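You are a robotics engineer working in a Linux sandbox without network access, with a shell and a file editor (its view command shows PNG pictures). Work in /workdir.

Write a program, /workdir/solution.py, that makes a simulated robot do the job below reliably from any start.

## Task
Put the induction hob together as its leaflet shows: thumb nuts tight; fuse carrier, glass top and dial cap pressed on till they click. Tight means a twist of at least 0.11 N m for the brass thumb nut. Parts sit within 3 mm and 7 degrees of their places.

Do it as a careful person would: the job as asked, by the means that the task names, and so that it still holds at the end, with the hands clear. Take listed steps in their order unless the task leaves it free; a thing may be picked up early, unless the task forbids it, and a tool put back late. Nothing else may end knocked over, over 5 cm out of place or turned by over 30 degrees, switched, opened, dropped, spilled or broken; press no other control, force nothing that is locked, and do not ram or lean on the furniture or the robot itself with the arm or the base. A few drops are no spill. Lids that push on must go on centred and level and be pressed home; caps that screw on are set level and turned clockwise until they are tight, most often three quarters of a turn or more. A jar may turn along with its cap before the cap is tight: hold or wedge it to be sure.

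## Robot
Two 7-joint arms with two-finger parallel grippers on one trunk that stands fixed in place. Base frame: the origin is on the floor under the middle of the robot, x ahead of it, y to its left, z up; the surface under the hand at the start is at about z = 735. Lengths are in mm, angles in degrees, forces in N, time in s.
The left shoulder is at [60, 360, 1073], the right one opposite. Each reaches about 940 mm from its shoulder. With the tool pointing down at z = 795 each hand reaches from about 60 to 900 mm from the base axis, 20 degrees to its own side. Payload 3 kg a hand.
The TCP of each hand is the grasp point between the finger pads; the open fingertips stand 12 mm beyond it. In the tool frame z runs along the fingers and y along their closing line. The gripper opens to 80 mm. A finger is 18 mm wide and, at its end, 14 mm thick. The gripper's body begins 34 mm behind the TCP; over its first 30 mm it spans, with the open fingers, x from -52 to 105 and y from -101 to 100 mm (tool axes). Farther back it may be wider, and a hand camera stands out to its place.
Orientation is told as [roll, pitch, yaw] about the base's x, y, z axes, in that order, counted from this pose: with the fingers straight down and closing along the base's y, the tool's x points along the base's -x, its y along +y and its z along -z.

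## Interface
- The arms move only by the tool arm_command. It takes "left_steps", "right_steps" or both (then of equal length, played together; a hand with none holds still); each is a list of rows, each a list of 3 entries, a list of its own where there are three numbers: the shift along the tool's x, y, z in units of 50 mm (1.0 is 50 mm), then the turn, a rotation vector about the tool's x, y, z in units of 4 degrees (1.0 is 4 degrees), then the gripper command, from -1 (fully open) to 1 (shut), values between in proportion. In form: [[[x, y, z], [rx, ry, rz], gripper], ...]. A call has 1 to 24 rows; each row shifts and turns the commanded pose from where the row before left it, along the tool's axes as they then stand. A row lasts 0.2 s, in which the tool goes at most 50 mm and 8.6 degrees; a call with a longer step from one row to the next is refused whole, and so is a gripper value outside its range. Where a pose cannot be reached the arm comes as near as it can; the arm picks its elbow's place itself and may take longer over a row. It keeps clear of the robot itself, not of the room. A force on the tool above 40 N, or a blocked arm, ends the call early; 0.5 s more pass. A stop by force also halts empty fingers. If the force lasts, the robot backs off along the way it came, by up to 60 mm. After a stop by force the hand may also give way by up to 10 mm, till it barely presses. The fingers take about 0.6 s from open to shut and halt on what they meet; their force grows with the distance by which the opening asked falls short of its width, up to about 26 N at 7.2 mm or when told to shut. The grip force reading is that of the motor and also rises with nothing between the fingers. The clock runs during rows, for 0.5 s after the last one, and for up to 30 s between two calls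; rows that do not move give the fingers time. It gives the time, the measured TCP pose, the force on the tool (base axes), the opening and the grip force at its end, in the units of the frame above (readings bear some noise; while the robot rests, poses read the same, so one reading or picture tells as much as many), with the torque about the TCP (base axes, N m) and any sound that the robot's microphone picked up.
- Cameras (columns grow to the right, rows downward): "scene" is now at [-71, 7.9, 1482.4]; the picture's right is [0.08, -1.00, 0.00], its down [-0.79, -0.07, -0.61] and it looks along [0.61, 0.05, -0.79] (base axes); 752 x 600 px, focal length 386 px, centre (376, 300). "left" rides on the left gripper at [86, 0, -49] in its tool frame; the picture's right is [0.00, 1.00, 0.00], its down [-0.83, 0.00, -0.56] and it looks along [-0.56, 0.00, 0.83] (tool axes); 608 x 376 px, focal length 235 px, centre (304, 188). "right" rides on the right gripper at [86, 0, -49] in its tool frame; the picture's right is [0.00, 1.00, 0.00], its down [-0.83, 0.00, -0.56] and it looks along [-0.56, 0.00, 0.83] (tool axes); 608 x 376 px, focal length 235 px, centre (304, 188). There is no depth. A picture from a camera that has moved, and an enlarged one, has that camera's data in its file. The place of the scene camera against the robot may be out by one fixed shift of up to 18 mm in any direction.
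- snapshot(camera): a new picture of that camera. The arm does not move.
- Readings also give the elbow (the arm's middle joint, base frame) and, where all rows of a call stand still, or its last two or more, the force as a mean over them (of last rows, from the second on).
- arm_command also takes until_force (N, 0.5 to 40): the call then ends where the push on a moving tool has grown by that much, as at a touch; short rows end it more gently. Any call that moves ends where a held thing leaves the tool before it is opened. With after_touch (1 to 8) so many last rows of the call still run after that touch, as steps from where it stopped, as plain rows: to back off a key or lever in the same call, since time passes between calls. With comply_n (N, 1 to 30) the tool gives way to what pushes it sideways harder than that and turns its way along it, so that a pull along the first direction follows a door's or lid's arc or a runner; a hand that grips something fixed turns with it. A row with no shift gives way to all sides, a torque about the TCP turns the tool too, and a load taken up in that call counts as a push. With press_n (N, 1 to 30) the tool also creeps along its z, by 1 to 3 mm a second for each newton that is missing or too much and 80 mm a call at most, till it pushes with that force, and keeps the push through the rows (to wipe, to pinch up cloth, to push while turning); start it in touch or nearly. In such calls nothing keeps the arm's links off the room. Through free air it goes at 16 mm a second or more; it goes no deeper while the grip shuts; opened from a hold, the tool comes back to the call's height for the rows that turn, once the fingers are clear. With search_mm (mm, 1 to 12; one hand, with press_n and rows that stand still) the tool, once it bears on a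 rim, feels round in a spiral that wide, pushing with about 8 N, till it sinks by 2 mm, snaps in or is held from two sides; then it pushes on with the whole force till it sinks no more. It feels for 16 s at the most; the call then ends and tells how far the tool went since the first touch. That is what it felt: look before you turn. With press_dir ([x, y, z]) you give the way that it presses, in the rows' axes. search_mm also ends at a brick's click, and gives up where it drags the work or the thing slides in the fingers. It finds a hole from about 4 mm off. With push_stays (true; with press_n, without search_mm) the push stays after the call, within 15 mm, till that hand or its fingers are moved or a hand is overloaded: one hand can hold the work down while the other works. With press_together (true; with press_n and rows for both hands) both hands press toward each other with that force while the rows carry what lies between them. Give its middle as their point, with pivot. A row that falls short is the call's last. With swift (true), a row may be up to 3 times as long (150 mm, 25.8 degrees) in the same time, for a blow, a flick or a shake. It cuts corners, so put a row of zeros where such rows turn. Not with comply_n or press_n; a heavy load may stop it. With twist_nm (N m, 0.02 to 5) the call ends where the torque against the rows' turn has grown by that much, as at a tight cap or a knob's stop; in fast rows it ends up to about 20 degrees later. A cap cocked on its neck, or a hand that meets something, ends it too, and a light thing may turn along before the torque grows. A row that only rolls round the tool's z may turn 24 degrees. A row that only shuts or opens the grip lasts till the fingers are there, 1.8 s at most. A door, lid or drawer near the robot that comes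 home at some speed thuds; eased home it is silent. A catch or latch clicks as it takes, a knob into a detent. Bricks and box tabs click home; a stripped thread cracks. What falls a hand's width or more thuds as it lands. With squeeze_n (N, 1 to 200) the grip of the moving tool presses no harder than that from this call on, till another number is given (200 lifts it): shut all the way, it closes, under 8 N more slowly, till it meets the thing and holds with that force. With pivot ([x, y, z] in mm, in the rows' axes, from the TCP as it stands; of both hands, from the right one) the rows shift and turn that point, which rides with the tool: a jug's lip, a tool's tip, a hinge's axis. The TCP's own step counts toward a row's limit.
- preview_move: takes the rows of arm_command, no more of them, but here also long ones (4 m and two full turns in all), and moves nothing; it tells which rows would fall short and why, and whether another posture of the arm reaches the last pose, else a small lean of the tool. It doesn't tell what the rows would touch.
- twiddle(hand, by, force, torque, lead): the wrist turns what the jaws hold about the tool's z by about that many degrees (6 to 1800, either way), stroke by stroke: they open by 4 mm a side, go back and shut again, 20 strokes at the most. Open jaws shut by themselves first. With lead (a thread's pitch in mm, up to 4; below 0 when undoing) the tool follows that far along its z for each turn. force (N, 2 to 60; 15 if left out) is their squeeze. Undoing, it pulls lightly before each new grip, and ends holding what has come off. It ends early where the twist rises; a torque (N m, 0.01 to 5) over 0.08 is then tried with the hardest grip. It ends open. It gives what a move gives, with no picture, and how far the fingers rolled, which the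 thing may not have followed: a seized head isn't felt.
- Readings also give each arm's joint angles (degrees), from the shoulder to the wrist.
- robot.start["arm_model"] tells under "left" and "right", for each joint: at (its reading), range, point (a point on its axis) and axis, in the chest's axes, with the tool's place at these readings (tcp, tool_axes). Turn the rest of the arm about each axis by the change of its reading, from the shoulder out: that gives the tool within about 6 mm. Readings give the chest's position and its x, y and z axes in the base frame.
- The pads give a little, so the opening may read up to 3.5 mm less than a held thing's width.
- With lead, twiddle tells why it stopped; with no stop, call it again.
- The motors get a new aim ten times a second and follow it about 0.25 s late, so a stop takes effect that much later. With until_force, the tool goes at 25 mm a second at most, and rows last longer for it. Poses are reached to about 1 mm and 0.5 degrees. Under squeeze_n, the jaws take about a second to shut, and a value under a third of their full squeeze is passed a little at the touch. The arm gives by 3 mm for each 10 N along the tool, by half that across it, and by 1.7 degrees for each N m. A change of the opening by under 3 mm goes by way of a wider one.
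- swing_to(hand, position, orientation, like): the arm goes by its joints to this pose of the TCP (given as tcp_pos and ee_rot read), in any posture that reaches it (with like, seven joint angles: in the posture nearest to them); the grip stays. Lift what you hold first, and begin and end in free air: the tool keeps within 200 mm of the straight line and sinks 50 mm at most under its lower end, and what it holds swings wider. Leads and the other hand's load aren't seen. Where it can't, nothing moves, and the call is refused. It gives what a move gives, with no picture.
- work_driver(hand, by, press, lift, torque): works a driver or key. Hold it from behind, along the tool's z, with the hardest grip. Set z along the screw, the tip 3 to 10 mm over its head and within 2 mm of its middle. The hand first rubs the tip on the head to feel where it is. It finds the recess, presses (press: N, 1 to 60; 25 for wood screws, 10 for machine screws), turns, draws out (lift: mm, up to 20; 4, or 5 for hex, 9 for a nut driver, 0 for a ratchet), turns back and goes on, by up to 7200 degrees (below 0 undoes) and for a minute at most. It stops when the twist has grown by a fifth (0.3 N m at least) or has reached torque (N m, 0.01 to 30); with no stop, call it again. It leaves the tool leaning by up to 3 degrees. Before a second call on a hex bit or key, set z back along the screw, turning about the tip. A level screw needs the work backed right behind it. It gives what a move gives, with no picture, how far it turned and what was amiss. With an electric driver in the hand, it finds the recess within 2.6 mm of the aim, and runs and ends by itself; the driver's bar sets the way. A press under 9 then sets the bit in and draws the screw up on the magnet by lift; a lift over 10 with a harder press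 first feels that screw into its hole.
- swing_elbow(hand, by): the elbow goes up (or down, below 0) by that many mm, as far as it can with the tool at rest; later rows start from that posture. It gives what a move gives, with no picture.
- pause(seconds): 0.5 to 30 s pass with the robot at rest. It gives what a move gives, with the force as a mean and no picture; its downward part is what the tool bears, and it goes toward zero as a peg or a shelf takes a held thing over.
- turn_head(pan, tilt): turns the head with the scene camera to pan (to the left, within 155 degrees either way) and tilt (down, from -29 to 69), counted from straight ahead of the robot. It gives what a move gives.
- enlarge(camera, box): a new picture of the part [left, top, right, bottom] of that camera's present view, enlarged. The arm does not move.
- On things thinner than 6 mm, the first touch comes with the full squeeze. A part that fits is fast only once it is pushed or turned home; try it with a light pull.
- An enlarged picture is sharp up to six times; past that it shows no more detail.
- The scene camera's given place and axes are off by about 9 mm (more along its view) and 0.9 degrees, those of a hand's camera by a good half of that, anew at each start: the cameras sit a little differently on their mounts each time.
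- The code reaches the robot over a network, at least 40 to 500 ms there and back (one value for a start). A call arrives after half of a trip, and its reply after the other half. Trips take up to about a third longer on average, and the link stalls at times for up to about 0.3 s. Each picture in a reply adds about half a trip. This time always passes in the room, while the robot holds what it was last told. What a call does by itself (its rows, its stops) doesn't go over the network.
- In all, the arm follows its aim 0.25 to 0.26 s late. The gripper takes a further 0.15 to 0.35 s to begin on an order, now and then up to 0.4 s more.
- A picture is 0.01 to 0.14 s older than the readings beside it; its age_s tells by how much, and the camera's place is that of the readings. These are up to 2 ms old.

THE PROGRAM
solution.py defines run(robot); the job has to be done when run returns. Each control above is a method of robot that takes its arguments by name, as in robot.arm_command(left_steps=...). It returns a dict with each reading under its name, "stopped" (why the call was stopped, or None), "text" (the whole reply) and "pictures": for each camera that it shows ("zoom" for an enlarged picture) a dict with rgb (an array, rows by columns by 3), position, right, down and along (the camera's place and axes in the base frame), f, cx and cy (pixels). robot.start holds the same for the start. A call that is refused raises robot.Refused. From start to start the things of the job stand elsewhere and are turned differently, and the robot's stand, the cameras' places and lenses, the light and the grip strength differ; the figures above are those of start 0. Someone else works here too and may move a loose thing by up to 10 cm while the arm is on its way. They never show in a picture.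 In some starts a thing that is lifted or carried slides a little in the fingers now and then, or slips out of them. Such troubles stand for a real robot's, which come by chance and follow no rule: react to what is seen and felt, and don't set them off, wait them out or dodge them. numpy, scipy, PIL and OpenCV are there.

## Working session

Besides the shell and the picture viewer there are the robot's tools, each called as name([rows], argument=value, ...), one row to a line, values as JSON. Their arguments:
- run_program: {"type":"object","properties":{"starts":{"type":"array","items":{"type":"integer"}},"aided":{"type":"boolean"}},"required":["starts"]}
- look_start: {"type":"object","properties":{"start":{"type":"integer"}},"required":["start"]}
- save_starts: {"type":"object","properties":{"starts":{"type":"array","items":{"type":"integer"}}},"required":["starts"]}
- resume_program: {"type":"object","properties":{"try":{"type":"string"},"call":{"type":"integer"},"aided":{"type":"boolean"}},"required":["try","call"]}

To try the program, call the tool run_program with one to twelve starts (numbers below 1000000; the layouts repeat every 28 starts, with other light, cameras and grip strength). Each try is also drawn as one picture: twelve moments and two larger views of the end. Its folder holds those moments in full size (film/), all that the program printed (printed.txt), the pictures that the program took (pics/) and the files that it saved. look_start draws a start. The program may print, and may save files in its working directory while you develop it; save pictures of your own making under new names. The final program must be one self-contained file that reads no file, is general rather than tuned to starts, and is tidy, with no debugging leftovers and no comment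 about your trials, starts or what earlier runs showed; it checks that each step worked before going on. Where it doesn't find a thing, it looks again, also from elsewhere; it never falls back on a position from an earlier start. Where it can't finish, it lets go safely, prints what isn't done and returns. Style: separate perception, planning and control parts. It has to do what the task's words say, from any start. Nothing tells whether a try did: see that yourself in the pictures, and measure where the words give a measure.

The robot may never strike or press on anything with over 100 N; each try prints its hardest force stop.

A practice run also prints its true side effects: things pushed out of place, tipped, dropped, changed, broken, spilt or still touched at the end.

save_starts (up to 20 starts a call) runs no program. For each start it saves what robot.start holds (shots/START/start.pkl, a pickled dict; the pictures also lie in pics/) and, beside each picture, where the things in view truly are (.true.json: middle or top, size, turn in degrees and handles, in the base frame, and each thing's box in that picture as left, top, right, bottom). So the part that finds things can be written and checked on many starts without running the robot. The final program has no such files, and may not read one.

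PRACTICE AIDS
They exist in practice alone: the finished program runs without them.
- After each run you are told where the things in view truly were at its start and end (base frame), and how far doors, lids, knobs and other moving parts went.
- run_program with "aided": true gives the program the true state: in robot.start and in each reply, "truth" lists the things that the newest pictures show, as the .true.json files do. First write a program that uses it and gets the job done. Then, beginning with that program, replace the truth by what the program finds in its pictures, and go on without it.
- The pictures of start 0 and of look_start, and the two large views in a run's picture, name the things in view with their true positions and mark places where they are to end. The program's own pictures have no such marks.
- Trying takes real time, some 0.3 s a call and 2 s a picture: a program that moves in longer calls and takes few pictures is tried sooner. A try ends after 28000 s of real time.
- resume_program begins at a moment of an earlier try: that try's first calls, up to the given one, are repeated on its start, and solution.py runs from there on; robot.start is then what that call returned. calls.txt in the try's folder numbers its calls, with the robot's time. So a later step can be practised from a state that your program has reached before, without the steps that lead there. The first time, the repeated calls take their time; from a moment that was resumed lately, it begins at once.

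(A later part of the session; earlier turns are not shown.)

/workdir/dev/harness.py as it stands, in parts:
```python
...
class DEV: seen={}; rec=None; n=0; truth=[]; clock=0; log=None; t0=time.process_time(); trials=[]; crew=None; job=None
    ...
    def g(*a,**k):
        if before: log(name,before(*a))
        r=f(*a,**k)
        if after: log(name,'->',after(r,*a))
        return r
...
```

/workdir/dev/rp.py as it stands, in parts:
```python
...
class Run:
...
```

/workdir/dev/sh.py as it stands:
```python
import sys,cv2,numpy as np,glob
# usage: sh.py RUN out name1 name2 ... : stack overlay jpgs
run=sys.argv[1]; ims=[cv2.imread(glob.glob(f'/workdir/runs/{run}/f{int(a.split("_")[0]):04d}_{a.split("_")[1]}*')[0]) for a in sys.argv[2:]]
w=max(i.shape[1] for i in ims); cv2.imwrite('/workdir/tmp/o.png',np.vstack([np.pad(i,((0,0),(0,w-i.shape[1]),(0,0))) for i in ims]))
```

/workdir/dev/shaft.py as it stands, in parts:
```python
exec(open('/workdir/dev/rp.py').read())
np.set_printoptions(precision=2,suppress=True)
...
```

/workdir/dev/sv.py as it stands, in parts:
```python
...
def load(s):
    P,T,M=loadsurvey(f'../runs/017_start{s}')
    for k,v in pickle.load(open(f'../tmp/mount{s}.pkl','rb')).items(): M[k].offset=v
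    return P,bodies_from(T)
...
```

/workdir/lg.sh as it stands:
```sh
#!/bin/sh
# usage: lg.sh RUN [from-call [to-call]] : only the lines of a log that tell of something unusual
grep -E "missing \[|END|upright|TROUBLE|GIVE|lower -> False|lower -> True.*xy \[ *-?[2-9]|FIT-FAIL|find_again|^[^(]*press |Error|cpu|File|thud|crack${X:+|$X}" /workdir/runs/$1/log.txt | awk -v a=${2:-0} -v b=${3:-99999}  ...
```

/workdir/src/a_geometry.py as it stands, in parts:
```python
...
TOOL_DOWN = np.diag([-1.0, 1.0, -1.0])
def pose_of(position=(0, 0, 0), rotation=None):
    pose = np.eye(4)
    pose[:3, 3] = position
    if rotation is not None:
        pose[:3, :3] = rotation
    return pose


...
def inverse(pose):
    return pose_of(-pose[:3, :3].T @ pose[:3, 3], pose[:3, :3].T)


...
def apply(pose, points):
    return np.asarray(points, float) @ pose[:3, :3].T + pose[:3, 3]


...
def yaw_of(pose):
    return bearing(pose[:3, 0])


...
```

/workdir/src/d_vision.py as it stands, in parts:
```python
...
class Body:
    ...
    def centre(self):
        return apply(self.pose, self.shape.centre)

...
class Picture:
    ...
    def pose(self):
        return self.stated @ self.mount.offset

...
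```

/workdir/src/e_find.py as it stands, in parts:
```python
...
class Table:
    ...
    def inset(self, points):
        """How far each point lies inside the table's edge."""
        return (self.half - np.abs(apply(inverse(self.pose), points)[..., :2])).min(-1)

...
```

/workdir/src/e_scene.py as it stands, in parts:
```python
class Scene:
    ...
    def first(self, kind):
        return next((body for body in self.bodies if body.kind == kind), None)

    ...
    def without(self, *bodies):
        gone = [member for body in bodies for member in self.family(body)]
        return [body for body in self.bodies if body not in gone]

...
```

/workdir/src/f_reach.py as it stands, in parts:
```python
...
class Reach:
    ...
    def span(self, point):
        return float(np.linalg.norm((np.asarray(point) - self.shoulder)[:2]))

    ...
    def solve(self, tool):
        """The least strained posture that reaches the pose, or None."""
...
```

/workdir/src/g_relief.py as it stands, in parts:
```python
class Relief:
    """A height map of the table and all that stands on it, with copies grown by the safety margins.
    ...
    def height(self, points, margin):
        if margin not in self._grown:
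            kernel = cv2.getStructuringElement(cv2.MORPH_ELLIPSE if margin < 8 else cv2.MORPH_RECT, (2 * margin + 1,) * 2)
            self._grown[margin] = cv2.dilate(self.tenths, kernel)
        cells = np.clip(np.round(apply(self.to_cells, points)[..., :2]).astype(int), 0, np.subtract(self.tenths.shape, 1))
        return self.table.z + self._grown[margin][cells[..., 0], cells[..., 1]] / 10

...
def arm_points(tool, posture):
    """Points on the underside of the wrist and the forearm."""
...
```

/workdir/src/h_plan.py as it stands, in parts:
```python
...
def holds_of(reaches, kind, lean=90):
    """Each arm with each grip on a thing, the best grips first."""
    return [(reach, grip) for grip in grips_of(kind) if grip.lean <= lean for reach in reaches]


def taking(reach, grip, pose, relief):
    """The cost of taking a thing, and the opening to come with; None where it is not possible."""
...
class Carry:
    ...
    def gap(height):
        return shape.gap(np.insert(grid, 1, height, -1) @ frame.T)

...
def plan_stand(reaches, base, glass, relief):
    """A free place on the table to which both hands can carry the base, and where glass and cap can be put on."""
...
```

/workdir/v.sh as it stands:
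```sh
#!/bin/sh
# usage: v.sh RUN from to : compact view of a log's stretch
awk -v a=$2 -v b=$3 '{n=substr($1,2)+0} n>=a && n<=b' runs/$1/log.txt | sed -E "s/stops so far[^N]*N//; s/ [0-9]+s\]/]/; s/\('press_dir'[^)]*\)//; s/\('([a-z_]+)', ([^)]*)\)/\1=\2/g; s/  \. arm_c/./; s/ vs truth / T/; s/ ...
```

```bash
cd /workdir && cat src/f_reach.py src/g_relief.py
```

```text
# ======================================================================================
# Planning: what the arms reach and what the hands would touch
# ======================================================================================

CAMERA_IN_TOOL = pose_of((86, 0, -49), turn("y", -34.2) @ turn("z", 90))


@dataclass
class Posture:
    """An arm's joint angles for one pose of its tool, and how far they are from being strained."""
    joints: np.ndarray
    elbow: np.ndarray
    wrist: np.ndarray
    slack: float
    strain: float


class Reach:
    """Inverse kinematics of one arm, for postures with the elbow up."""
    UPPER, FORE, OFFSET, WRIST_SIDE, WRIST_BACK = 316.0, 384.0, 82.5, 88.0, 207.0

    def __init__(self, side, model, chest):
        self.sign = 1 if side == "right" else -1
        self.shoulder = np.add(chest, model["point"][0])
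        self.limits = np.array(model["range"], float)
        self.barred = []  # poses that the arm has turned out not to reach

    def span(self, point):
        return float(np.linalg.norm((np.asarray(point) - self.shoulder)[:2]))

    def polar(self, tool, joints):
        """A pose as span, bearing, height, lean and twist: the terms in which the arm moves smoothly."""
        outward = bearing(tool[:3, 3] - self.shoulder)
        lean = lean_of(tool)
        about = outward - self.sign * joints[6]
        twist = about + wrap(yaw_of(lean.T @ tool[:3, :3] @ TOOL_DOWN) - about)
        tip = turn("z", -outward) @ to_rotvec(lean)
        return np.array([self.span(tool[:3, 3]), outward, tool[2, 3], tip[0], tip[1], twist])

    def from_polar(self, polar):
        span, outward, z, *tip, twist = polar
        lean = from_rotvec(turn("z", outward) @ [*tip, 0])
        return pose_of((*(self.shoulder + span * heading(outward))[:2], z), lean @ turn("z", twist) @ TOOL_DOWN)

    def arc(self, start, start_joints, goal, goal_joints, level=False):
        """Poses round the shoulder, turning the way that the last joint allows; if level, a load does not tip."""
        a, b = self.polar(start, start_joints), self.polar(goal, goal_joints)
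        count = int(max(distance(start, goal) / 42, (abs(b[5] - a[5]) + np.degrees(np.linalg.norm((b - a)[3:5]))) / 8))
        shares = np.linspace(0, 1, count + 2)[1:]
        poses = [self.from_polar(a + share * (b - a)) for share in shares]
        if level:
            twist = b[5] - a[5] + wrap(yaw_of(goal[:3, :3] @ start[:3, :3].T) - b[5] + a[5])
            poses = [pose_of(pose[:3, 3], turn("z", share * twist) @ start[:3, :3]) for pose, share in zip(poses, shares)]
        return poses

    def solve(self, tool):
        """The least strained posture that reaches the pose, or None."""
        def dot(a, b):
            return (a * b).sum(-1)

        def swept(a, b, axis):
            return np.degrees(np.arctan2(dot(np.cross(a, b), axis), dot(a, b)))

        x, y, z = tool[:3, :3].T
        outward = tool[:3, 3] - self.shoulder
        roll = np.degrees(np.arctan2(outward @ y, -outward @ x)) + np.tile(np.arange(-120, 121, 6.0), 2)
        side = -np.outer(np.cos(np.radians(roll)), x) + np.outer(np.sin(np.radians(roll)), y)
        wrist = tool[:3, 3] - self.WRIST_BACK * z - self.WRIST_SIDE * side
        length = np.linalg.norm(self.shoulder - wrist, axis=1)
        home = (self.shoulder - wrist) / length[:, None]
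        upper, fore = np.hypot(self.UPPER, self.OFFSET), np.hypot(self.FORE, self.OFFSET)
        kink_upper, kink_fore = np.arctan2(self.OFFSET, self.UPPER), np.arctan2(self.OFFSET, self.FORE)
        at_wrist = np.arccos(np.clip((length ** 2 + fore ** 2 - upper ** 2) / (2 * length * fore), -1, 1))
        at_elbow = np.arccos(np.clip((upper ** 2 + fore ** 2 - length ** 2) / (2 * upper * fore), -1, 1))
        share = np.cos(at_wrist + kink_fore) / np.maximum(np.hypot(dot(home, side), home @ z), 1e-6)
        branch = np.repeat([1, -1], len(roll) // 2)
        bend = np.arctan2(-home @ z, -dot(home, side)) + branch * np.arccos(np.clip(share, -1, 1))
        back = -np.cos(bend)[:, None] * side - np.sin(bend)[:, None] * z
        hinge = unit(np.cross(home, back))
        elbow = wrist + fore * (np.cos(at_wrist)[:, None] * home + np.sin(at_wrist)[:, None] * np.cross(hinge, home))
        chord = unit(elbow - self.shoulder)
        arm = np.cos(kink_upper) * chord - np.sin(kink_upper) * np.cross(hinge, chord)
        ahead = np.where(dot(arm[:, :2], -home[:, :2]) >= 0, 1.0, -1.0)
        pan = np.arctan2(ahead * arm[:, 1], ahead * arm[:, 0])
        pitch_axis = np.stack([-np.sin(pan), np.cos(pan), 0 * pan], 1)
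        joints = np.stack([
            self.sign * np.degrees(pan), ahead * np.degrees(np.arccos(arm[:, 2])),
            self.sign * swept(pitch_axis, hinge, arm), np.degrees(np.pi - at_elbow + kink_upper + kink_fore),
            self.sign * swept(hinge, np.cross(side, z), -back), wrap(90 - np.degrees(bend) - 70) + 70,
            wrap(self.sign * roll - self.limits[6].mean()) + self.limits[6].mean()], 1)
        slack = np.minimum(joints - self.limits[:, 0], self.limits[:, 1] - joints).min(1)
        slack = np.minimum(slack, upper + fore - length)
        lifted = unit(elbow - wrist - dot(elbow - wrist, home)[:, None] * home)[:, 2]
        level = np.linalg.norm(home[:, :2], axis=1)
        swivel = np.degrees(np.arccos(np.clip(lifted / np.maximum(level, 0.3), -1, 1)))
        good = (np.abs(share) <= 1) & (slack > 0) & (swivel < 55) & (np.abs(joints[:, 4]) < 100)
        if not good.any():
            return None
        strain = np.where(good, swivel / 60 + np.abs(joints[:, 4]) / 200 + 3 * np.exp(-slack / 8), np.inf)
        best = strain.argmin()
        return Posture(joints[best], elbow[best], wrist[best], float(slack[best]), float(strain[best]))


def lean_of(tool):
    """The least rotation that takes a tool pointing straight down to this tool's direction."""
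    axis = np.cross(-UP, tool[:3, 2])
    return from_rotvec(unit(axis) * np.arctan2(np.linalg.norm(axis), -tool[2, 2]))



class Relief:
    """A height map of the table and all that stands on it, with copies grown by the safety margins.

    What lies round the table is not known: the hands stay high there, and never pass its far edge.
    Cover is the height up to which things not yet seen may stand on it.
    """
    MARGINS = (1, 3, 6, 14)
    OVERHANG = 160

    def __init__(self, table, bodies, cover=0.0):
        self.table, self.bodies = table, list(bodies)
        half = table.half + self.OVERHANG + 20
        self.to_cells = pose_of((*half, 0)) @ inverse(table.pose)
        self.tenths = np.full(np.int32(2 * half), 20000, np.int16)
        self._fill(table.outline(200, far=-5), table.z + max(cover, 110))
        self._fill(table.outline(self.OVERHANG, far=-5), table.z + cover)
        for top, points in sorted((prism for body in bodies for prism in self._prisms(body)), key=lambda p: p[0]):
            self._fill(points, top)
        self._grown = {0: self.tenths}

    @staticmethod
    def _prisms(body):
        for solid in body.shape.bulk:
            corners = apply(body.pose, solid.corners)
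            if np.ptp(corners[:, 2]) < 60 or solid.round:
                yield corners[:, 2].max(), corners
            else:
                points = body.cloud
                yield from ((z + 8, points[points[:, 2] > z - 8]) for z in np.arange(corners[:, 2].min(), corners[:, 2].max(), 8))

    def _fill(self, points, top):
        fill(self.tenths, apply(self.to_cells, points)[:, 1::-1], round(10 * (top - self.table.z)))

    def height(self, points, margin):
        if margin not in self._grown:
            kernel = cv2.getStructuringElement(cv2.MORPH_ELLIPSE if margin < 8 else cv2.MORPH_RECT, (2 * margin + 1,) * 2)
            self._grown[margin] = cv2.dilate(self.tenths, kernel)
        cells = np.clip(np.round(apply(self.to_cells, points)[..., :2]).astype(int), 0, np.subtract(self.tenths.shape, 1))
        return self.table.z + self._grown[margin][cells[..., 0], cells[..., 1]] / 10

    def headroom(self, points, margin):
        return float((points[:, 2] - self.height(points, margin)).min())

    def room(self, points, below=0.5):
        """The widest margin that the points keep to all sides; 0 where they would touch."""
        kept = 0
        for margin in self.MARGINS:
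            if self.headroom(points, margin) < below:
                break
            kept = margin
        return kept


def arm_points(tool, posture):
    """Points on the underside of the wrist and the forearm."""
    flange = apply(tool, (0, 0, -150))
    centres = np.vstack([flange, np.linspace(apply(tool, (0, 0, -207)), posture.wrist, 2),
                         np.linspace(posture.wrist, posture.elbow, 6)[1:]])
    ball = np.array([heading(a) * np.cos(dip) - np.sin(dip) * UP for a in range(0, 360, 30) for dip in (0, 0.8)] + [-UP])
    return (centres[:, None] + 62 * ball).reshape(-1, 3)


@dataclass
class Stance:
    """A hand at a pose that it reaches without touching anything, and what that costs in risk."""
    tool: np.ndarray
    posture: Posture
    cost: float


def stance(reach, tool, opening, relief):
    """Judges a pose of a hand; None where it is not possible."""
    if reach.span(tool[:3, 3]) > 915 or any(distance(tool, bar) < 50 and angle_between(tool, bar) < 25 for bar in reach.barred):
        return None
    room = relief.room(apply(tool, hand_points(round(opening))))
    posture = reach.solve(tool) if room else None
    if posture is None or posture.slack < 2 or relief.headroom(arm_points(tool, posture), 14) < 0:
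        return None
    return Stance(tool, posture, posture.strain + 2.0 / room + max(0.0, 340 - reach.span(tool[:3, 3])) / 30)


def arms_apart(one, other):
    lines = [np.vstack([np.linspace(s.tool[:3, 3], s.posture.wrist, 4), np.linspace(s.posture.wrist, s.posture.elbow, 6)])
             for s in (one, other)]
    return np.linalg.norm(lines[0][:, None] - lines[1], axis=-1).min() > 190


CRADLE_OPENING = 50
RIMS = {"glass": 30.5, "base": 44.0}


def cradle(half, corner, rotation, height):
    """The tool's pose, in a box's frame, at which its open pads straddle a corner down to that height."""
    pads = sorted((np.array(list(itertools.product((-9, 9), (side * CRADLE_OPENING / 2,), (-6.5, 11.5)))) @ rotation.T
                   for side in (1, -1)), key=lambda pad: -corner[0] * pad[:, 0].mean())
    x, y = (corner[k] * (half[k] - (corner[k] * pads[k][:, k]).min()) for k in (0, 1))
    tips = [pads[k][(corner[k] * pads[k][:, k] + 0.01 * pads[k][:, 2]).argmin(), 2] for k in (0, 1)]
    return pose_of((x, y, height - np.mean(tips)), rotation)


def plan_cradles(reaches, kind, poses, relief):
    """The cheapest two grips, at opposite corners, that hold the glass or the base at all the poses: (cost, grips) or None."""
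    half, rim = SHAPES[kind].high, RIMS[kind]

    def options(reach, corner):
        corners = [apply(pose, np.multiply(corner + (0,), half)) for pose in poses]
        farthest = int(np.argmax([reach.span(point) for point in corners]))
        if reach.span(corners[farthest]) > 895:
            return None
        outward = bearing(corners[farthest] - reach.shoulder) - yaw_of(poses[farthest])
        inward = bearing(corner) + 180
        found = []
        ways = (outward, outward + wrap(inward - outward) / 2)
        for depth, camera, lean, towards in itertools.product((20, 11.5), (0, 180), (0, 9, 18, 27), ways):
            cost = lean / 25 + camera / 120 + (20 - depth) / 10
            if any(option[0] < cost + 0.4 for option in found):
                continue
            off = np.radians(towards - inward)
            if (lean == 0 and towards != outward) or lean * abs(np.sin(off)) > 15 or lean * np.cos(off) < -7:
                continue
            leaning = turn("z", towards) @ turn("y", -lean) @ turn("z", -towards)
            grip = cradle(half, corner, leaning @ turn("z", inward + camera) @ TOOL_DOWN, rim - depth)
            stances = []
            for pose in poses:
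                stances.append(stance(reach, shifted(pose @ grip, -6 * pose[:3, :3] @ heading(inward)), CRADLE_OPENING, relief))
                if stances[-1] is None or reach.solve(pose @ grip) is None:
                    break
            else:
                if np.ptp([s.posture.joints[6] for s in stances]) < 170:
                    found.append((max(s.cost for s in stances) + cost, grip, stances))
        return min(found, key=lambda option: option[0], default=None)

    plans = []
    for corner in itertools.product((1, -1), repeat=2):
        left = options(reaches[0], corner)
        right = left and options(reaches[1], (-corner[0], -corner[1]))
        if right and all(map(arms_apart, left[2], right[2])):
            plans.append((left[0] + right[0], (left[1], right[1])))
    return min(plans, key=lambda plan: plan[0], default=None)
```

```bash
cd /workdir && cat dev/rd.py; python3 - <<'E'
import json
for s,a,b in((10,838,855),):
  for l in open(f'/workdir/runs/023_start{s}/replies.jsonl'):
    n,k,r=json.loads(l)
    if a<=r['n']<=b and n=='arm_command': print(r['n'],r['left_tcp_pos'],r['right_tcp_pos'],r['left_force'],r['right_force'],r['left_gripper_width'],len(k['left_steps']),[round(50*v,1) for v in k['left_steps'][0][0]])
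E
grep -B12 -A3 "FIT-FAIL base 0.09" runs/023_start0/log.txt | cut -c1-120 | sed -E 's/ [0-9]+s\]/]/' | tail -9
```

```text
import json,sys
# usage: rd.py RUN from to [side]: readings of the moving hand
run,a,b=sys.argv[1],int(sys.argv[2]),int(sys.argv[3])
for l in open(f'/workdir/runs/{run}/replies.jsonl'):
    n,k,r=json.loads(l)
    if a<=r['n']<=b and 'left_tcp_pos' in r:
        for s in('left','right'):
            if s+'_steps' in k or k.get('hand')==s:
                print(r['n'],r['clock'],s[0],len(k.get(s+'_steps',[])),r[s+'_tcp_pos'],r[s+'_ee_rot'],'F',r[s+'_force'],'T',r[s+'_wrist_torque'],'w',r[s+'_gripper_width'],r[s+'_grasp_force'],*([r[s+'_joint angles']] if len(sys.argv)>4 else []),[x[:150] for x in r['text'].split('\n') if x.startswith(('heard','search','felt'))] or '',(r['stopped'] or '')[:60])
838 [603.6, 262.0, 840.6] [536.7, -59.6, 834.4] [8.1, 25.0, -5.5] [-7.4, -23.7, -4.4] 52.4 3 [-8.8, 9.1, 0.2]
839 [628.9, 235.2, 840.2] [566.7, -87.2, 834.5] [7.8, 23.7, -5.8] [-7.2, -24.5, -5.2] 52.5 3 [-8.9, 8.8, -0.0]
840 [654.9, 208.1, 841.5] [593.4, -114.6, 834.0] [7.6, 24.8, -6.3] [-9.1, -24.3, -5.3] 52.5 2 [-13.7, 13.7, -0.0]
841 [683.5, 181.3, 839.7] [625.5, -142.3, 836.0] [9.0, 26.3, -5.5] [-9.0, -24.7, -5.1] 52.4 3 [-9.0, 9.3, 0.5]
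842 [708.6, 153.1, 839.2] [651.2, -170.7, 837.2] [6.7, 24.7, -5.0] [-7.8, -25.8, -5.3] 52.0 2 [-13.7, 12.8, -0.1]
843 [734.9, 127.5, 840.2] [681.2, -197.0, 835.7] [6.4, 25.1, -4.7] [-6.9, -25.5, -6.1] 52.0 2 [-13.1, 13.5, -0.2]
844 [762.4, 99.1, 840.5] [708.7, -225.3, 837.4] [7.3, 25.3, -6.2] [-6.1, -24.0, -6.2] 52.5 2 [-14.0, 13.5, 0.3]
845 [761.4, 99.5, 807.9] [710.8, -225.4, 803.3] [5.9, 23.7, -6.2] [-6.6, -24.1, -6.5] 52.5 4 [0.2, -0.1, 7.7]
846 [761.5, 99.9, 780.8] [709.4, -224.6, 777.6] [6.7, 26.9, -5.6] [-6.6, -27.2, -5.2] 52.6 3 [0.0, 0.2, 9.3]
849 [763.1, 101.5, 774.2] [709.0, -222.7, 769.6] [6.6, 28.6, -5.1] [-5.8, -27.7, -5.3] 52.9 3 [0.6, 0.3, 2.2]
850 [761.9, 102.2, 771.9] [708.6, -222.0, 768.7] [7.9, 29.0, -5.4] [-6.8, -28.2, -5.5] 52.9 1 [0.3, -0.6, 1.4]
851 [762.6, 101.8, 771.6] [708.9, -222.5, 768.5] [7.1, 29.1, -4.1] [-7.7, -27.5, -6.3] 52.9 1 [-0.4, 0.6, 0.6]
852 [762.8, 101.5, 771.7] [708.5, -222.7, 767.7] [6.8, 27.8, -2.2] [-6.7, -27.6, -4.3] 52.4 1 [0.1, -0.1, 1.8]
853 [762.7, 101.4, 771.6] [708.6, -222.7, 767.7] [5.4, 29.3, 4.0] [-9.3, -28.2, 1.6] 52.6 2 [0.1, -0.2, 1.7]
854 [763.0, 101.7, 771.4] [708.4, -222.7, 767.8] [2.1, 15.3, 1.6] [-1.5, -11.5, -1.6] 52.5 3 [3.3, 0.6, 0.0]
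855 [764.7, 101.1, 837.1] [705.9, -222.4, 836.3] [1.8, 12.7, -5.1] [-1.8, -13.0, -6.2] 52.3 3 [-0.2, 0.6, -23.3]
[1030]   . arm_c l z 771.0 F [6.7, 27.6, -4.3] w 53.1 r z 770.5 F [-8.2, -26.9, -4.4] w 52.4  stops so far: 1, the
[1031]   . arm_c l z 771.1 F [6.0, 26.4, -2.5] w 53.1 r z 770.3 F [-8.4, -26.3, -0.5] w 52.2  stops so far: 1, the
[1032]   . arm_c l z 771.1 F [5.2, 29.5, 2.5] w 53.1 r z 770.3 F [-11.7, -28.7, 6.4] w 52.2  stops so far: 1, the 
[1033]   . arm_c l z 770.9 F [7.3, 9.4, 0.6] w 53.1 r z 770.2 F [-7.3, -9.4, 6.5] w 52.2  stops so far: 1, the har
[1034]   . arm_c l z 834.5 F [3.1, 9.8, -6.3] w 52.6 r z 833.4 F [-3.8, -10.5, -6.0] w 52.1  stops so far: 1, the 
[1036]   FIT-FAIL base 0.09 d -8.4 -1.3 0.2 0.0 0.0 -0.2
[1036] TROUBLE the base is not where it was @ run:2700 lower_base:2835 lay:2636 confirm:2191
[1037]   . arm_c l z 886.1 F [1.9, 9.2, -5.4] w 51.9  stops so far: 1, the hardest at 40 N
[1038]   . arm_c r z 885.0 F [-4.2, -10.1, -5.3] w 51.4  stops so far: 1, the hardest at 40 N
```

```bash
cd /workdir && python3 - <<'E'
import json
def show(s,a,b,h):
  for l in open(f'/workdir/runs/023_start{s}/replies.jsonl'):
    n,k,r=json.loads(l)
    if a<=r['n']<=b and n in('arm_command','swing_to') and (h+'_steps' in k or k.get('hand')==h): print(r['n'],n[:5],len(k.get(h+'_steps',[])),[round(v) for v in r[h+'_tcp_pos']],[round(v) for v in r[h+'_ee_rot']],[round(v) for v in r[h+'_joint angles']],[round(v) for v in r[h+'_force']],(r['stopped'] or '')[:70],*[x[50:150] for x in r['text'].split('\n') if 'reach' in x])
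show(10,678,690,'left')
print(json.loads(open('/workdir/runs/023_start10/replies.jsonl').readline())[2]['arm_model']['left']['range'])
E
./lg.sh 023_start5 570 | head -30; ./lg.sh 023_start2 | grep -A1 -B1 "reach"
```

```text
678 arm_c 4 [472, 114, 880] [1, -2, 156] [-22, 14, 51, 139, -17, 35, -162] [-1, -1, 0] 
679 arm_c 1 [472, 114, 906] [1, -2, 156] [-26, 9, 56, 139, -10, 38, -166] [0, 0, 0] 
680 arm_c 5 [474, 114, 954] [1, -2, 156] [-28, -1, 58, 138, 3, 45, -176] [0, 1, 0] 
681 arm_c 20 [275, 221, 966] [0, 0, -60] [-12, -70, 53, 173, 51, 74, -65] [1, 0, 0] 
682 arm_c 3 [277, 222, 884] [0, 0, -60] [-24, -99, 87, 174, 88, 99, -78] [0, 0, -1]  rm can: row 2 (row 2: joint 2, 4 at its end (1 is at the shoulder); short by 12.0 mm and 0.0 degrees
683 arm_c 5 [278, 225, 932] [0, 0, -60] [-26, -92, 72, 172, 73, 94, -78] [-1, -2, 0] 
684 arm_c 2 [277, 223, 966] [0, 0, -60] [-24, -86, 63, 171, 62, 91, -76] [0, -1, 0] 
685 arm_c 3 [279, 221, 873] [0, 0, -60] [-24, -99, 90, 174, 91, 99, -78] [0, 0, 0]  rm can: row 3 (row 3: joint 2, 4 at its end (1 is at the shoulder); short by 51.0 mm and 0.0 degrees
686 arm_c 5 [280, 222, 923] [0, 0, -60] [-26, -92, 75, 172, 75, 94, -78] [-1, 0, 0] 
687 arm_c 2 [275, 222, 968] [0, 0, -60] [-23, -86, 62, 171, 62, 90, -75] [0, 0, 1] 
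688 arm_c 4 [276, 225, 904] [0, 0, -60] [-25, -99, 82, 174, 83, 100, -79] [0, 0, 0]  rm can: row 2 (row 2: joint 2, 4 at its end (1 is at the shoulder); short by 8.0 mm and 0.0 degrees)
689 arm_c 5 [278, 224, 954] [0, 0, -60] [-26, -91, 67, 171, 68, 95, -78] [0, 0, 0] 
690 arm_c 10 [479, 451, 820] [0, 0, -30] [-103, -77, 99, 143, 89, 74, -94] [0, -1, 1] 
[[-164.0, 164.0], [-99.0, 99.0], [-164.0, 164.0], [6.0, 174.0], [-164.0, 164.0], [-33.0, 179.0], [-209.0, 119.0]]
[570] TROUBLE the right hand was stopped on its way @ empty_hands put_aside set_down descend move
  File "solution.py", line 2718, in empty_hands
  File "solution.py", line 2311, in put_aside
  File "solution.py", line 2929, in g
  File "solution.py", line 2400, in set_down
  File "solution.py", line 2009, in descend
  File "solution.py", line 1981, in move
[570] cpu 118.333717909
[687] lower -> True 0.2 of 28 xy [ 3.6 -0.4]
[758] TROUBLE the right arm does not reach its goal @ seat fetch take grasp move
[798] TROUBLE the nut does not come tight @ mount tighten
```

```bash
cd /workdir && cat > dev/jt.py <<'E'
import json,sys
run,a,b,h=sys.argv[1],int(sys.argv[2]),int(sys.argv[3]),sys.argv[4]
for l in open(f'/workdir/runs/{run}/replies.jsonl'):
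    n,k,r=json.loads(l)
    if a<=r['n']<=b and n in('arm_command','swing_to') and (h+'_steps' in k or k.get('hand')==h): print(r['n'],n[0],len(k.get(h+'_steps',[])),*[' '.join(str(round(v)) for v in r[h+x])+' |' for x in('_tcp_pos','_ee_rot','_joint angles','_elbow','_force')],(r['stopped'] or '')[:60],*[x[60:140] for x in r['text'].split('\n') if 'reach' in x])
E
python3 dev/jt.py 023_start2 753 759 right;  N='^\[[0-9]+\] \. [lr] z.* w [0-9.]+ $|twidd' ./v.sh 023_start5 520 570 | grep -v "fit base\|held" | head -40; python3 dev/jt.py 023_start5 555 570 right
```

```text
753 a 24 512 -146 856 | 0 -2 -23 | 147 -25 -124 136 -41 34 78 | 246 -401 1338 | 0 0 1 | 
754 a 5 488 -113 845 | 0 0 -61 | 156 -24 -130 137 -36 32 116 | 249 -373 1342 | -1 -1 0 | 
755 a 1 487 -115 822 | 0 0 -60 | 160 -27 -135 136 -39 30 117 | 259 -371 1330 | 1 0 1 | 
758 a 2 489 -116 797 | -1 1 -60 | 163 -31 -138 134 -43 29 119 | 285 -371 1309 | 0 0 1 |  ow 2 (row 2: joint 1, 7 at its end (1 is at the shoulder); short by 31.0 mm and 
759 a 5 488 -117 846 | -1 1 -60 | 156 -24 -130 137 -33 33 113 | 245 -376 1344 | 0 0 0 | 
[520] fit grille 0.92/0.92/0.67 d 0.5 0.4 0.7 -0.2 -0.2 -0.0
[520] error -> grille 0.9 mm 0.3 deg T[-0.4 0.6 -0.7] yaw -0.4
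[520] STATE 06gril
[520] mount -> None
[524] fit inlet 0.87/0.41 d 1.0 -0.8 -0.5 0.0 -0.0 0.0
[524] grasp inlet right lean 10 skew 0 handle 23 open 35 T[ 1.1 -0.3 0.3] yaw -0.4
[527] . until_force=6 r z 752.9 F [-0.9, 0.5, 0.8] w 35.4 
[529] TROUBLE the inlet is not where it was @ seat fetch take grasp
[530] find_again inlet [332. 116. 745.]
[534] recognise inlet 1 views: inlet 0.63 @373,149
[534] find_again -> 372.3 147.9 756.1 -174.1 0.0 -55.4 T[ 0.2 -0.5 0.4] yaw -0.4
[534] set_upright inlet 372.3 147.9 756.1 -174.1 0.0 -55.4
[540] fit inlet 0.46/0.90 d 2.5 -1.2 1.5 5.5 0.0 179.5
[543] fit inlet 0.89/0.46 d -0.2 -0.1 0.0 0.3 0.0 0.0
[543] grasp inlet right lean 150 skew 0 handle 23.0 open 35 T[ 1.9 -2.6 -1. ] yaw -179.9
[546] . until_force=6 r z 752.7 F [-0.3, -0.1, -0.3] w 34.8 
[550] set_down inlet 632.6 -181.3 751.7 60.0 -90.0 0.0
[555] . r z 778.1 F [-0.1, -0.8, -0.1] w 21.9 the right forearm leant on something, up to 7 N
[556] . r z 777.9 F [-0.5, 0.5, -0.9] w 21.9 the right forearm leant on something, up to 30 N
[557] . r z 777.4 F [-0.6, -0.2, -0.4] w 21.9 stopped in row 1 (right hand): the arm was blocked (forearm on something outside); the command
[557] TROUBLE the right hand was stopped on its way @ set_upright set_down descend move
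[558] . r z 827.2 F [0.4, 0.3, -0.8] w 21.9 the right forearm leant on something, up to 6 N hardest press of base, trunk or arm so far: 42 N
[558] set_down inlet 632.6 -181.3 751.7 60.0 -90.0 0.0
[559] . r z 789.6 F [0.1, 0.7, -0.5] w 21.9 hardest press of base, trunk or arm so far: 42 N stops so far: 1
[562] . r z 778.7 F [0.6, 0.1, -0.1] w 21.9 the right forearm leant on something, up to 5 N hardest press of base, trunk or arm so far: 42 N
[563] . r z 778.1 F [-0.4, 0.4, 1.5] w 21.9 stopped in row 1 (right hand): the arm was blocked (forearm on something outside); the commanded
[563] TROUBLE the right hand was stopped on its way @ fetch put_aside set_down descend move
[563] GIVE UP g inlet
[564] . r z 827.6 F [-0.4, 0.1, -0.1] w 21.9 hardest press of base, trunk or arm so far: 42 N stops so far: 2
[564] set_down inlet 632.6 -181.3 751.7 60.0 -90.0 0.0
[565] . r z 788.4 F [-0.2, -0.7, -0.5] w 21.9 hardest press of base, trunk or arm so far: 42 N stops so far: 2
[568] . r z 778.3 F [-0.1, -0.1, -0.3] w 21.9 the right forearm leant on something, up to 7 N hardest press of base, trunk or arm so far: 42
[569] . r z 777.7 F [-0.1, -0.1, 0.1] w 21.9 the right forearm leant on something, up to 33 N hardest press of base, trunk or arm so far: 42
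[570] . r z 777.2 F [0.5, -0.3, -0.2] w 21.9 stopped in row 1 (right hand): the arm was blocked (forearm on something outside); the commande
[570] TROUBLE the right hand was stopped on its way @ empty_hands put_aside set_down descend move
[570] ~~~~~~~~~~~~~~~^^
[570] cpu 118.333717909
555 a 1 633 -182 778 | 0 62 60 | 43 76 -29 52 -7 108 -38 | 328 -165 1075 | 0 -1 0 | 
556 a 1 634 -182 778 | -2 62 59 | 43 76 -29 52 -7 107 -38 | 325 -165 1079 | 0 0 -1 | 
557 a 1 635 -181 777 | -2 62 59 | 43 76 -29 52 -7 107 -38 | 325 -170 1080 | -1 0 0 | stopped in row 1 (right hand): the arm was blocked (forearm 
558 a 5 636 -181 827 | -2 62 59 | 45 70 -30 58 -9 108 -39 | 317 -162 1115 | 0 0 -1 | 
559 a 2 631 -182 790 | -1 63 60 | 43 74 -28 54 -8 107 -38 | 321 -166 1087 | 0 1 0 | 
562 a 1 631 -182 779 | 0 63 60 | 43 76 -28 53 -8 107 -38 | 320 -167 1080 | 1 0 0 | 
563 a 1 636 -181 778 | -1 62 60 | 42 77 -28 51 -8 108 -38 | 327 -172 1073 | 0 0 2 | stopped in row 1 (right hand): the arm was blocked (forearm 
564 a 5 635 -179 828 | -1 62 60 | 44 70 -29 56 -10 109 -39 | 318 -165 1113 | 0 0 0 | 
565 a 2 632 -183 788 | -1 63 60 | 43 74 -28 54 -9 107 -38 | 323 -168 1088 | 0 -1 0 | 
568 a 1 632 -182 778 | 1 63 61 | 42 76 -27 52 -9 108 -38 | 325 -171 1078 | 0 0 0 | 
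569 a 1 634 -182 778 | -1 63 60 | 42 77 -27 51 -9 108 -38 | 327 -174 1077 | 0 0 0 | 
570 a 1 637 -180 777 | -2 62 59 | 42 77 -27 50 -9 108 -37 | 330 -173 1075 | 0 0 0 | stopped in row 1 (right hand): the arm was blocked (forearm 
```

```bash
cd /workdir && cat > tmp/q.py <<'E'
exec(open('/workdir/dev/rp.py').read())
np.set_printoptions(precision=0,suppress=True)
R=Run('023_start5','s_06gril.json'); sc=R.scene; r=R.reaches[1]
tool=pose_of((634,-182,778),Rotation.from_euler('xyz',(-2,62,59),degrees=True).as_matrix()@TOOL_DOWN)
p=r.solve(tool); print(p.joints,p.elbow,p.wrist,apply(tool,(0,0,-207)))
rel=Relief(sc.table,sc.bodies); P=arm_points(tool,p); h=P[:,2]-rel.height(P,14); print(h.min(),P[h.argmin()])
for b in sc.bodies:
    if b not in sc.parents: print(b.kind,b.pose[:3,3],round(yaw_of(b.pose)))
print(sc.table.pose[:3,3],sc.table.half,yaw_of(sc.table.pose))
# the inlet in start 0
R=Run('023_start0','s_06gril.json'); sc=R.scene
for b in sc.bodies:
    if b not in sc.parents: print(b.kind,b.pose[:3,3],round(yaw_of(b.pose)),end='; ')
b=sc.first('inlet'); rel=Relief(sc.table,sc.without(b)); print('\n',[r.span(b.centre) for r in R.reaches],sc.table.inset(b.centre[None]),sc.first('glass').shape.gap(apply(inverse(sc.first('glass').pose),b.centre)),apply(inverse(sc.first('glass').pose),b.centre))
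print([(R.reaches.index(r),g.lean,g.handle.width,round(yaw_of(g.tool))) for r,g in holds_of(R.reaches,'inlet') if taking(r,g,b.pose,rel)])
E
python3 tmp/q.py; X=inlet ./lg.sh 023_start0 0 640 | grep -i inlet | head; sed -n '/^def recognise/,/^def [a-z_]*(/p' src/e_find.py
```

```text
[ 31.  72.  -4.  52. -27. 109. -29.] [ 344. -200. 1091.] [666. -32. 942.] [722. -22. 875.]
50.84936994780912 [741. -66. 804.]
column [ 60. 360. 713.] 0
column [  60. -360.  713.] 0
glass [512.  58. 763.] -135
base [505.  57. 794.] -134
leaflet [1081.   52.  735.] -134
rest [511.  58. 735.] -135
rack [633. -61. 735.] -135
key board [ 746. -199.  735.] -44
coil [893. 146. 735.] -135
display [747. -84. 735.] 83
cap [270.  70. 735.] 0
inlet [332. 117. 735.] -30
nut [490. 253. 735.] 0
sensor [595. -99. 738.] 0
nut [733. 535. 735.] 0
nut [ 751. -282.  735.] 90
[794. 126. 735.] [443. 380.] 45.25823974609375
column [ 60. 360. 713.] 0; column [  60. -360.  713.] 0; glass [457.  92. 764.] -139; base [433. 100. 794.] -139; leaflet [1065.   93.  735.] -134; rest [458.  94. 735.] -138; rack [589. -42. 735.] -136; key board [ 671. -189.  735.] -45; coil [850. 188. 735.] -134; display [723.  55. 735.] 133; nut [430. 323. 735.] 0; nut [456. 365. 735.] 0; cap [323. 223. 735.] 0; inlet [238. 104. 735.] 27; nut [ 718. -338.  735.] 0; sensor [719. 584. 735.] 180; 
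 [311.55766858600987, 497.3227148803894] [37.] 40.29488710179269 [ 157. -154.  -19.]
[]
[81]   recognise  1 views: inlet 0.85 @238,104
[609] TROUBLE there is no free place for the inlet @ mount seat fetch put_aside
[610] TROUBLE there is no free place for the inlet @ mount seat fetch put_aside
[610] TROUBLE there is no free place for the inlet @ mount seat fetch put_aside
[610] GIVE UP g inlet
def recognise(wanted, evidences, known, floor, attitudes=attitudes, least=0.3):
    """Finds as many of the wanted kinds as the pictures show, the surest first: {body: merit}."""
    for evidence in evidences:
        evidence.explain(known)
    rated = []
    for kind in set(wanted):
        scored = guesses(kind, evidences, known, floor, attitudes(kind))
        rated += [(merit(body, evidences, known), body) for body in distinct(scored, 3 + 2 * wanted.count(kind))]
        for evidence in evidences:
            evidence.layers.clear()
    found = {}
    for rating, body in sorted(rated, key=lambda item: -item[0] * item[1].shape.radius ** 0.15):
        free = all(max(overlap(body, other), overlap(other, body)) < 0.2 for other in found)
        if rating > least and free and [b.kind for b in found].count(body.kind) < wanted.count(body.kind):
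            found[body] = rating
    return found


def find_leaflet(evidences, table):
```

```bash
cd /workdir && cat > tmp/q.py <<'E'
exec(open('/workdir/dev/rp.py').read())
np.set_printoptions(precision=0,suppress=True)
R=Run('023_start2','s_14disp.json'); sc=R.scene
for b in sc.bodies:
    if b not in sc.parents: print(b.kind,b.pose[:3,3],round(yaw_of(b.pose)),end='; ')
base,glass,cap=map(sc.first,('base','glass','cap'))
print(sc.table.pose[:3,3],sc.table.half)
for gone in([],[cap]):
    g=plan_stand(R.reaches,base.pose,glass.pose,Relief(sc.table,sc.without(base,*gone))); print(None if g is None else (g[:3,3],yaw_of(g)))
rel=Relief(sc.table,sc.without(cap)); print([r.span(cap.centre) for r in R.reaches],apply(inverse(glass.pose),cap.centre))
print([(R.reaches.index(r),g.lean,round(yaw_of(g.tool))) for r,g in holds_of(R.reaches,'cap') if taking(r,g,cap.pose,rel)])
E
python3 tmp/q.py; ./lg.sh 023_start2 1100; ./v.sh 023_start1 955 975; ./lg.sh 023_start1 975 | head; ./lg.sh 023_start2 1011 1105
```

```text
column [ 60. 360. 713.] 0; column [  60. -360.  713.] 0; glass [ 441. -320.  763.] 179; base [ 530. -284.  791.] 170; leaflet [ 896. -728.  735.] -179; rest [ 502. -320.  735.] -180; rack [ 505. -490.  735.] -180; sink [ 670. -540.  736.] -120; cap [ 485. -156.  735.] 0; [ 753. -482.  735.] [447. 384.]
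(array([ 753., -303.,  735.]), 89.47941345679604)
(array([ 753., -303.,  735.]), 89.47941345679604)
[668.6211168682909, 471.4985585345852] [ -42. -164.  -19.]
[]
[1105] TROUBLE there is no free place for the cap @ lower_base put_aside
[1106] TROUBLE there is no free place for the cap @ lower_base put_aside
[1106] TROUBLE there is no free place for the cap @ lower_base put_aside
[1106] GIVE UP g ()
[1108] END undone ['sink', 'nut', 'nut', 'nut', 'glass', 'cap']
[1108] cpu 168.887575517
[955] . l z 848.5 F [-3.3, 18.6, -4.6] w 50.9 r z 850.2 F [3.7, -19.1, -2.0] w 50.7 
[956] . l z 850.8 F [-4.9, 19.3, -3.4] w 50.8 r z 846.7 F [5.1, -18.9, -2.6] w 50.5 
[957] . l z 851.8 F [-7.0, 15.1, -3.5] w 50.7 r z 846.8 F [7.1, -16.1, -2.4] w 50.6 
[958] . l z 849.3 F [-9.6, 15.5, -3.9] w 51.4 r z 846.8 F [10.0, -13.9, -2.5] w 50.6 
[959] . l z 819.2 F [-11.6, 18.1, -3.3] w 51.1 r z 817.5 F [12.3, -17.2, -3.3] w 50.6 
[961] fit glass 0.58 d -0.6 0.1 -0.2 1.9 1.1 0.4
[961] fit base 0.79 d -0.5 0.1 0.6 0.0 0.0 0.2
[962] . l z 815.6 F [-12.5, 17.6, -2.7] w 50.9 r z 811.4 F [13.2, -18.9, -3.3] w 50.6 
[964] fit glass 0.56 d -0.2 0.1 0.6 0.4 0.3 0.1
[964] fit base 0.81 d -0.1 -0.1 -0.2 0.1 0.0 -0.0
[965] . l z 812.7 F [-12.0, 17.4, -3.5] w 50.9 r z 808.9 F [12.3, -17.4, -2.9] w 50.5 
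[966] . l z 809.8 F [-12.0, 17.3, -3.9] w 51.0 r z 807.6 F [12.3, -18.3, -3.0] w 50.5 
[967] . l z 810.4 F [-12.7, 18.5, -4.2] w 51.0 r z 806.3 F [11.7, -17.4, -2.9] w 50.5 
[968] . l z 808.1 F [-12.7, 19.1, -4.0] w 51.0 r z 803.8 F [11.9, -18.1, -3.1] w 50.5 
[969] . l z 807.1 F [-13.5, 19.9, -2.0] w 51.0 r z 803.5 F [12.5, -15.0, -2.8] w 50.5 
[970] . l z 805.4 F [-13.3, 23.0, -0.9] w 51.3 r z 802.9 F [13.7, -15.6, -0.9] w 50.5 
[971] . l z 804.6 F [-11.4, 18.7, -1.5] w 51.6 r z 802.6 F [11.4, -14.4, 6.3] w 50.5 
[972] . l z 801.2 F [-14.3, 19.1, -2.2] w 51.6 r z 796.6 F [9.2, -15.5, 3.4] w 52.8 
[973] . l z 801.0 F [-14.7, 18.5, -1.7] w 51.6 r z 796.7 F [8.9, -15.4, 2.8] w 52.3 
[974] . l z 799.5 F [-15.9, 21.3, -0.2] w 51.9 r z 796.6 F [7.6, -15.6, 4.5] w 51.7 
[975] . l z 799.1 F [-14.7, 19.3, 1.3] w 51.9 r z 796.5 F [5.9, -17.5, 9.0] w 51.6 
[976] TROUBLE the glass is not where it was @ close put_on lower carry
[980] find_again glass [ 448. -387.  788.]
[1017] TROUBLE the glass is not to be found @ _run_code find_again
[1017] find_again glass [ 448. -387.  788.]
[1054] TROUBLE the glass is not to be found @ _run_code find_again
[1054] GIVE UP g glass
[1057] END undone ['nut', 'nut', 'nut', 'glass', 'cap']
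[1057] cpu 154.965022076
[1026] TROUBLE the display has slid in the fingers @ mount seat line_up
[1059] TROUBLE the display has slid in the fingers @ mount seat line_up
[1105] TROUBLE there is no free place for the cap @ lower_base put_aside
```

```bash
cd /workdir && W=200 ./v.sh 023_start1 975 979;  N='^\[[0-9]+\] \. [lr] z.* w [0-9.]+ $' ./v.sh 023_start2 1011 1062 | grep -v "fit base\|fit key"; python3 dev/sh.py 023_start2 1026_displ; N='^\[[0-9]+\] \. [lr] z.* w [0-9.]+ $' ./v.sh 023_start0 1060 1090 | grep -v "fit base" | tail -8; python3 - <<'E'
import json
d=json.load(open('/workdir/runs/023_start0/s_16cap.json'))
print([(t['centre'],t['yaw'],t['tilt']) for t in d['truth'] if 'grille' in t['name']][-22:])
E
```

```text
[975] . l z 799.1 F [-14.7, 19.3, 1.3] w 51.9 r z 796.5 F [5.9, -17.5, 9.0] w 51.6 
[976] . l z 797.6 F [-2.7, 4.8, 1.7] w 49.3 r z 792.2 F [0.1, 0.6, -0.2] w 50.4 stopped in row 2 (right hand): the held thing left the tool; the commanded pose is now the measured one heard: snap 
[976] TROUBLE the glass is not where it was @ close put_on lower carry
[977] . l z 796.9 F [0.0, -0.4, 0.8] w 50.1 r z 792.3 F [-0.2, 0.5, -1.1] w 50.4 
[978] . l z 865.6 F [0.2, -0.2, -0.8] w 50.1 r z 861.1 F [-0.1, -0.6, 0.4] w 50.4 
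[979] . l z 917.7 F [0.5, 0.4, -0.2] w 50.1 
[1011] error -> key board 0.8 mm 0.3 deg T[-0.7 -1.1 0.4] yaw -0.1 tilt 1
[1011] STATE 13key 
[1011] mount -> None
[1014] fit display 0.99/0.99/0.98/0.98 d -0.7 -1.6 -1.9 -0.2 0.2 1.2
[1014] grasp display right lean 0 skew 0 handle 19.6 open 32 T[ 0.6 -2.6 -1.9] yaw -0.3
[1017] . until_force=6 r z 750.2 F [0.3, -0.5, 0.0] w 31.3 
[1021] held display 0.93 d 0.0 0.8 2.5 -0.0 -0.2 -0.6 w 19.6
[1026] held display 0.87/0.87 d 0.0 0.9 0.5 0.3 -0.3 0.1 w 19.6
[1026] TROUBLE the display has slid in the fingers @ run run mount seat line_up
[1027] set_down display 488.6 -685.1 735.0 0.0 0.0 90.0
[1030] held display 0.95 d -0.2 0.4 0.0 0.2 -0.2 0.4 w 19.6
[1034] . until_force=3 r z 749.8 F [0.4, 0.5, 0.4] w 19.6 TOUCH 
[1039] fit display 0.98/0.98/0.96/0.98 d 0.3 0.7 -0.6 0.4 0.1 0.2
[1042] fit display 0.99/0.98/0.97/0.97 d 0.4 -0.8 -1.2 -0.5 -0.1 0.3
[1042] grasp display right lean 0 skew 0 handle 19.6 open 32 T[ 1.6 -0.1 -1.8] yaw 0.7
[1045] . until_force=6 r z 749.7 F [-0.3, -0.1, 0.0] w 31.6 
[1049] held display 0.94 d -0.3 -0.6 2.4 0.0 -0.6 0.4 w 19.4
[1054] held display 0.85/0.87 d 0.7 0.7 0.5 0.0 -0.3 -0.2 w 19.4
[1059] held display 0.90 d -0.0 0.7 0.4 0.2 -0.3 0.3 w 19.4
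[1059] TROUBLE the display has slid in the fingers @ run run mount seat line_up
[1060] set_down display 488.6 -685.1 735.0 0.0 0.0 90.0
[1070] fit glass 0.85 d 0.0 0.5 -1.1 0.0 0.1 0.2
[1073] fit glass 0.84 d 0.0 0.1 0.2 0.0 0.1 -0.2
[1086] . l z 794.8 F [2.3, 23.1, 5.1] w 52.0 r z 794.8 F [-8.2, -19.8, 12.1] w 52.1 heard: snap 
[1087] . l z 794.7 F [0.4, 2.5, 0.3] w 50.6 r z 791.3 F [-0.8, 0.0, 0.2] w 49.7 stopped in row 3 (right hand): the held thing left the tool;
[1088] . l z 818.9 F [-1.0, -1.0, 0.3] w 49.2 r z 817.1 F [-0.5, 0.1, 0.9] w 49.2 stopped in row 3 (left hand): the held thing left the tool
[1090] fit glass 0.85 d 0.3 -0.6 1.4 -0.0 -0.5 0.4
[1090] STATE glass
[1090] close -> None
[([501.0, 228.0, 832.0], 42.0, 1), ([530.0, 202.0, 832.0], 42.0, 1), ([558.0, 177.0, 832.0], 42.0, 1), ([588.0, 150.0, 832.0], 42.0, 1), ([614.0, 125.0, 834.0], 42.0, 1), ([646.0, 99.0, 832.0], 42.0, 1), ([672.0, 73.0, 833.0], 42.0, 1), ([704.0, 46.0, 834.0], 42.0, 1), ([731.0, 22.0, 833.0], 42.0, 1), ([760.0, -5.0, 834.0], 42.0, 1), ([790.0, -31.0, 835.0], 41.0, 2), ([790.0, -31.0, 804.0], 41.0, 1), ([789.0, -31.0, 773.0], 41.0, 1), ([789.0, -33.0, 766.0], 41.0, 1), ([788.0, -32.0, 764.0], 42.0, 1), ([788.0, -32.0, 763.0], 42.0, 1), ([788.0, -33.0, 763.0], 41.0, 1), ([786.0, -33.0, 827.0], 41.0, 1), ([786.0, -34.0, 876.0], 41.0, 9), ([787.0, -33.0, 877.0], 41.0, 3), ([790.0, -31.0, 759.0], 41.0, 0), ([791.0, -31.0, 759.0], 41.0, 0)]
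```

View /workdir/tmp/o.png

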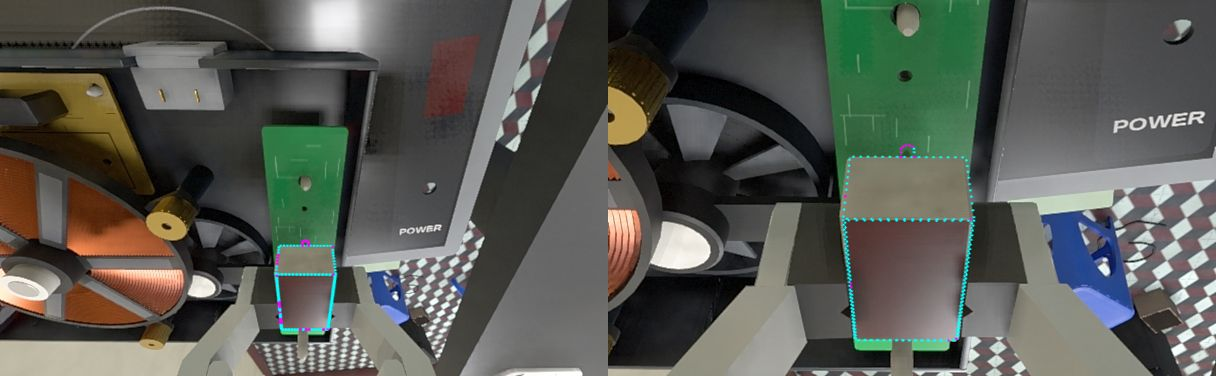

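```bash
cd /workdir && python3 dev/sh.py 023_start10 699_nut 704_nut 709_nut && python3 -c "
import cv2; i=cv2.imread('/workdir/tmp/o.png'); cv2.imwrite('/workdir/tmp/o.png',cv2.resize(i,None,fx=.8,fy=.8,interpolation=cv2.INTER_AREA))"; grep -h "  held " runs/023_start*/log.txt | awk '{for(i=1;i<=NF;i++) if($i=="d"){m=0; for(j=1;j<=3;j++){v=$(i+j); if(v<0)v=-v; if(v>m)m=v}; r=0; for(j=4;j<=6;j++){v=$(i+j); if(v<0)v=-v; if(v>r)r=v}; if(m>2.6||r>3.5)print}}' | cut -c1-110 | head -30
```

```text
[649 1040s]   held sensor 0.67/0.77 d 0.1 -3.9 -1.6 -2.0 0.4 -0.0 w 20.6
[251 431s]   held rotor 0.65/0.66/0.64/0.66/0.65/0.66/0.66/0.44/0.65 d 0.0 -0.2 -0.2 -0.6 -0.1 -3.6 w 28.9
[348 566s]   held fuse 0.57/0.77 d 0.0 1.3 -3.8 21.8 -0.1 -0.3 w 29.0
[876 5670s]   held display 0.78/0.92 d -0.3 4.1 5.1 1.8 -1.3 -0.2 w 19.0
[182 339s]   held inlet 0.45/0.57/0.48/0.48/0.89 d -0.7 2.7 -2.6 -0.1 -0.5 -0.1 w 32.4
[327 538s]   held bracket 0.77/0.78 d 0.1 -0.1 -0.8 -0.0 -1.1 4.3 w 32.5
[359 572s]   held main board 0.61/0.79 d -0.7 0.1 -5.1 0.3 2.7 0.3 w 17.6
[517 798s]   held inlet 0.70/0.86 d 0.6 -0.0 -3.5 -0.1 0.2 0.0 w 22.0
[582 884s]   held sensor 0.68/0.77 d 1.4 -3.5 -1.8 -2.6 -1.9 0.1 w 20.9
[704 2036s]   held nut 0.46/0.69 d 6.4 -3.5 -3.4 5.8 13.2 0.9 w 16.9
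[801 2623s]   held display 0.62/0.65/0.66/0.68/0.93 d 0.9 -3.9 7.2 -2.6 1.0 -0.5 w 19.2
[736 1249s]   held sensor 0.75/0.82 d 0.0 -3.2 -2.2 -3.6 -0.5 0.0 w 20.7
[399 676s]   held main board 0.73/0.77 d -1.2 0.7 -3.6 0.8 -0.6 0.2 w 17.7
[426 735s]   held fuse 0.71/0.97 d -0.3 -3.0 0.8 -0.8 0.3 0.4 w 29.4
```

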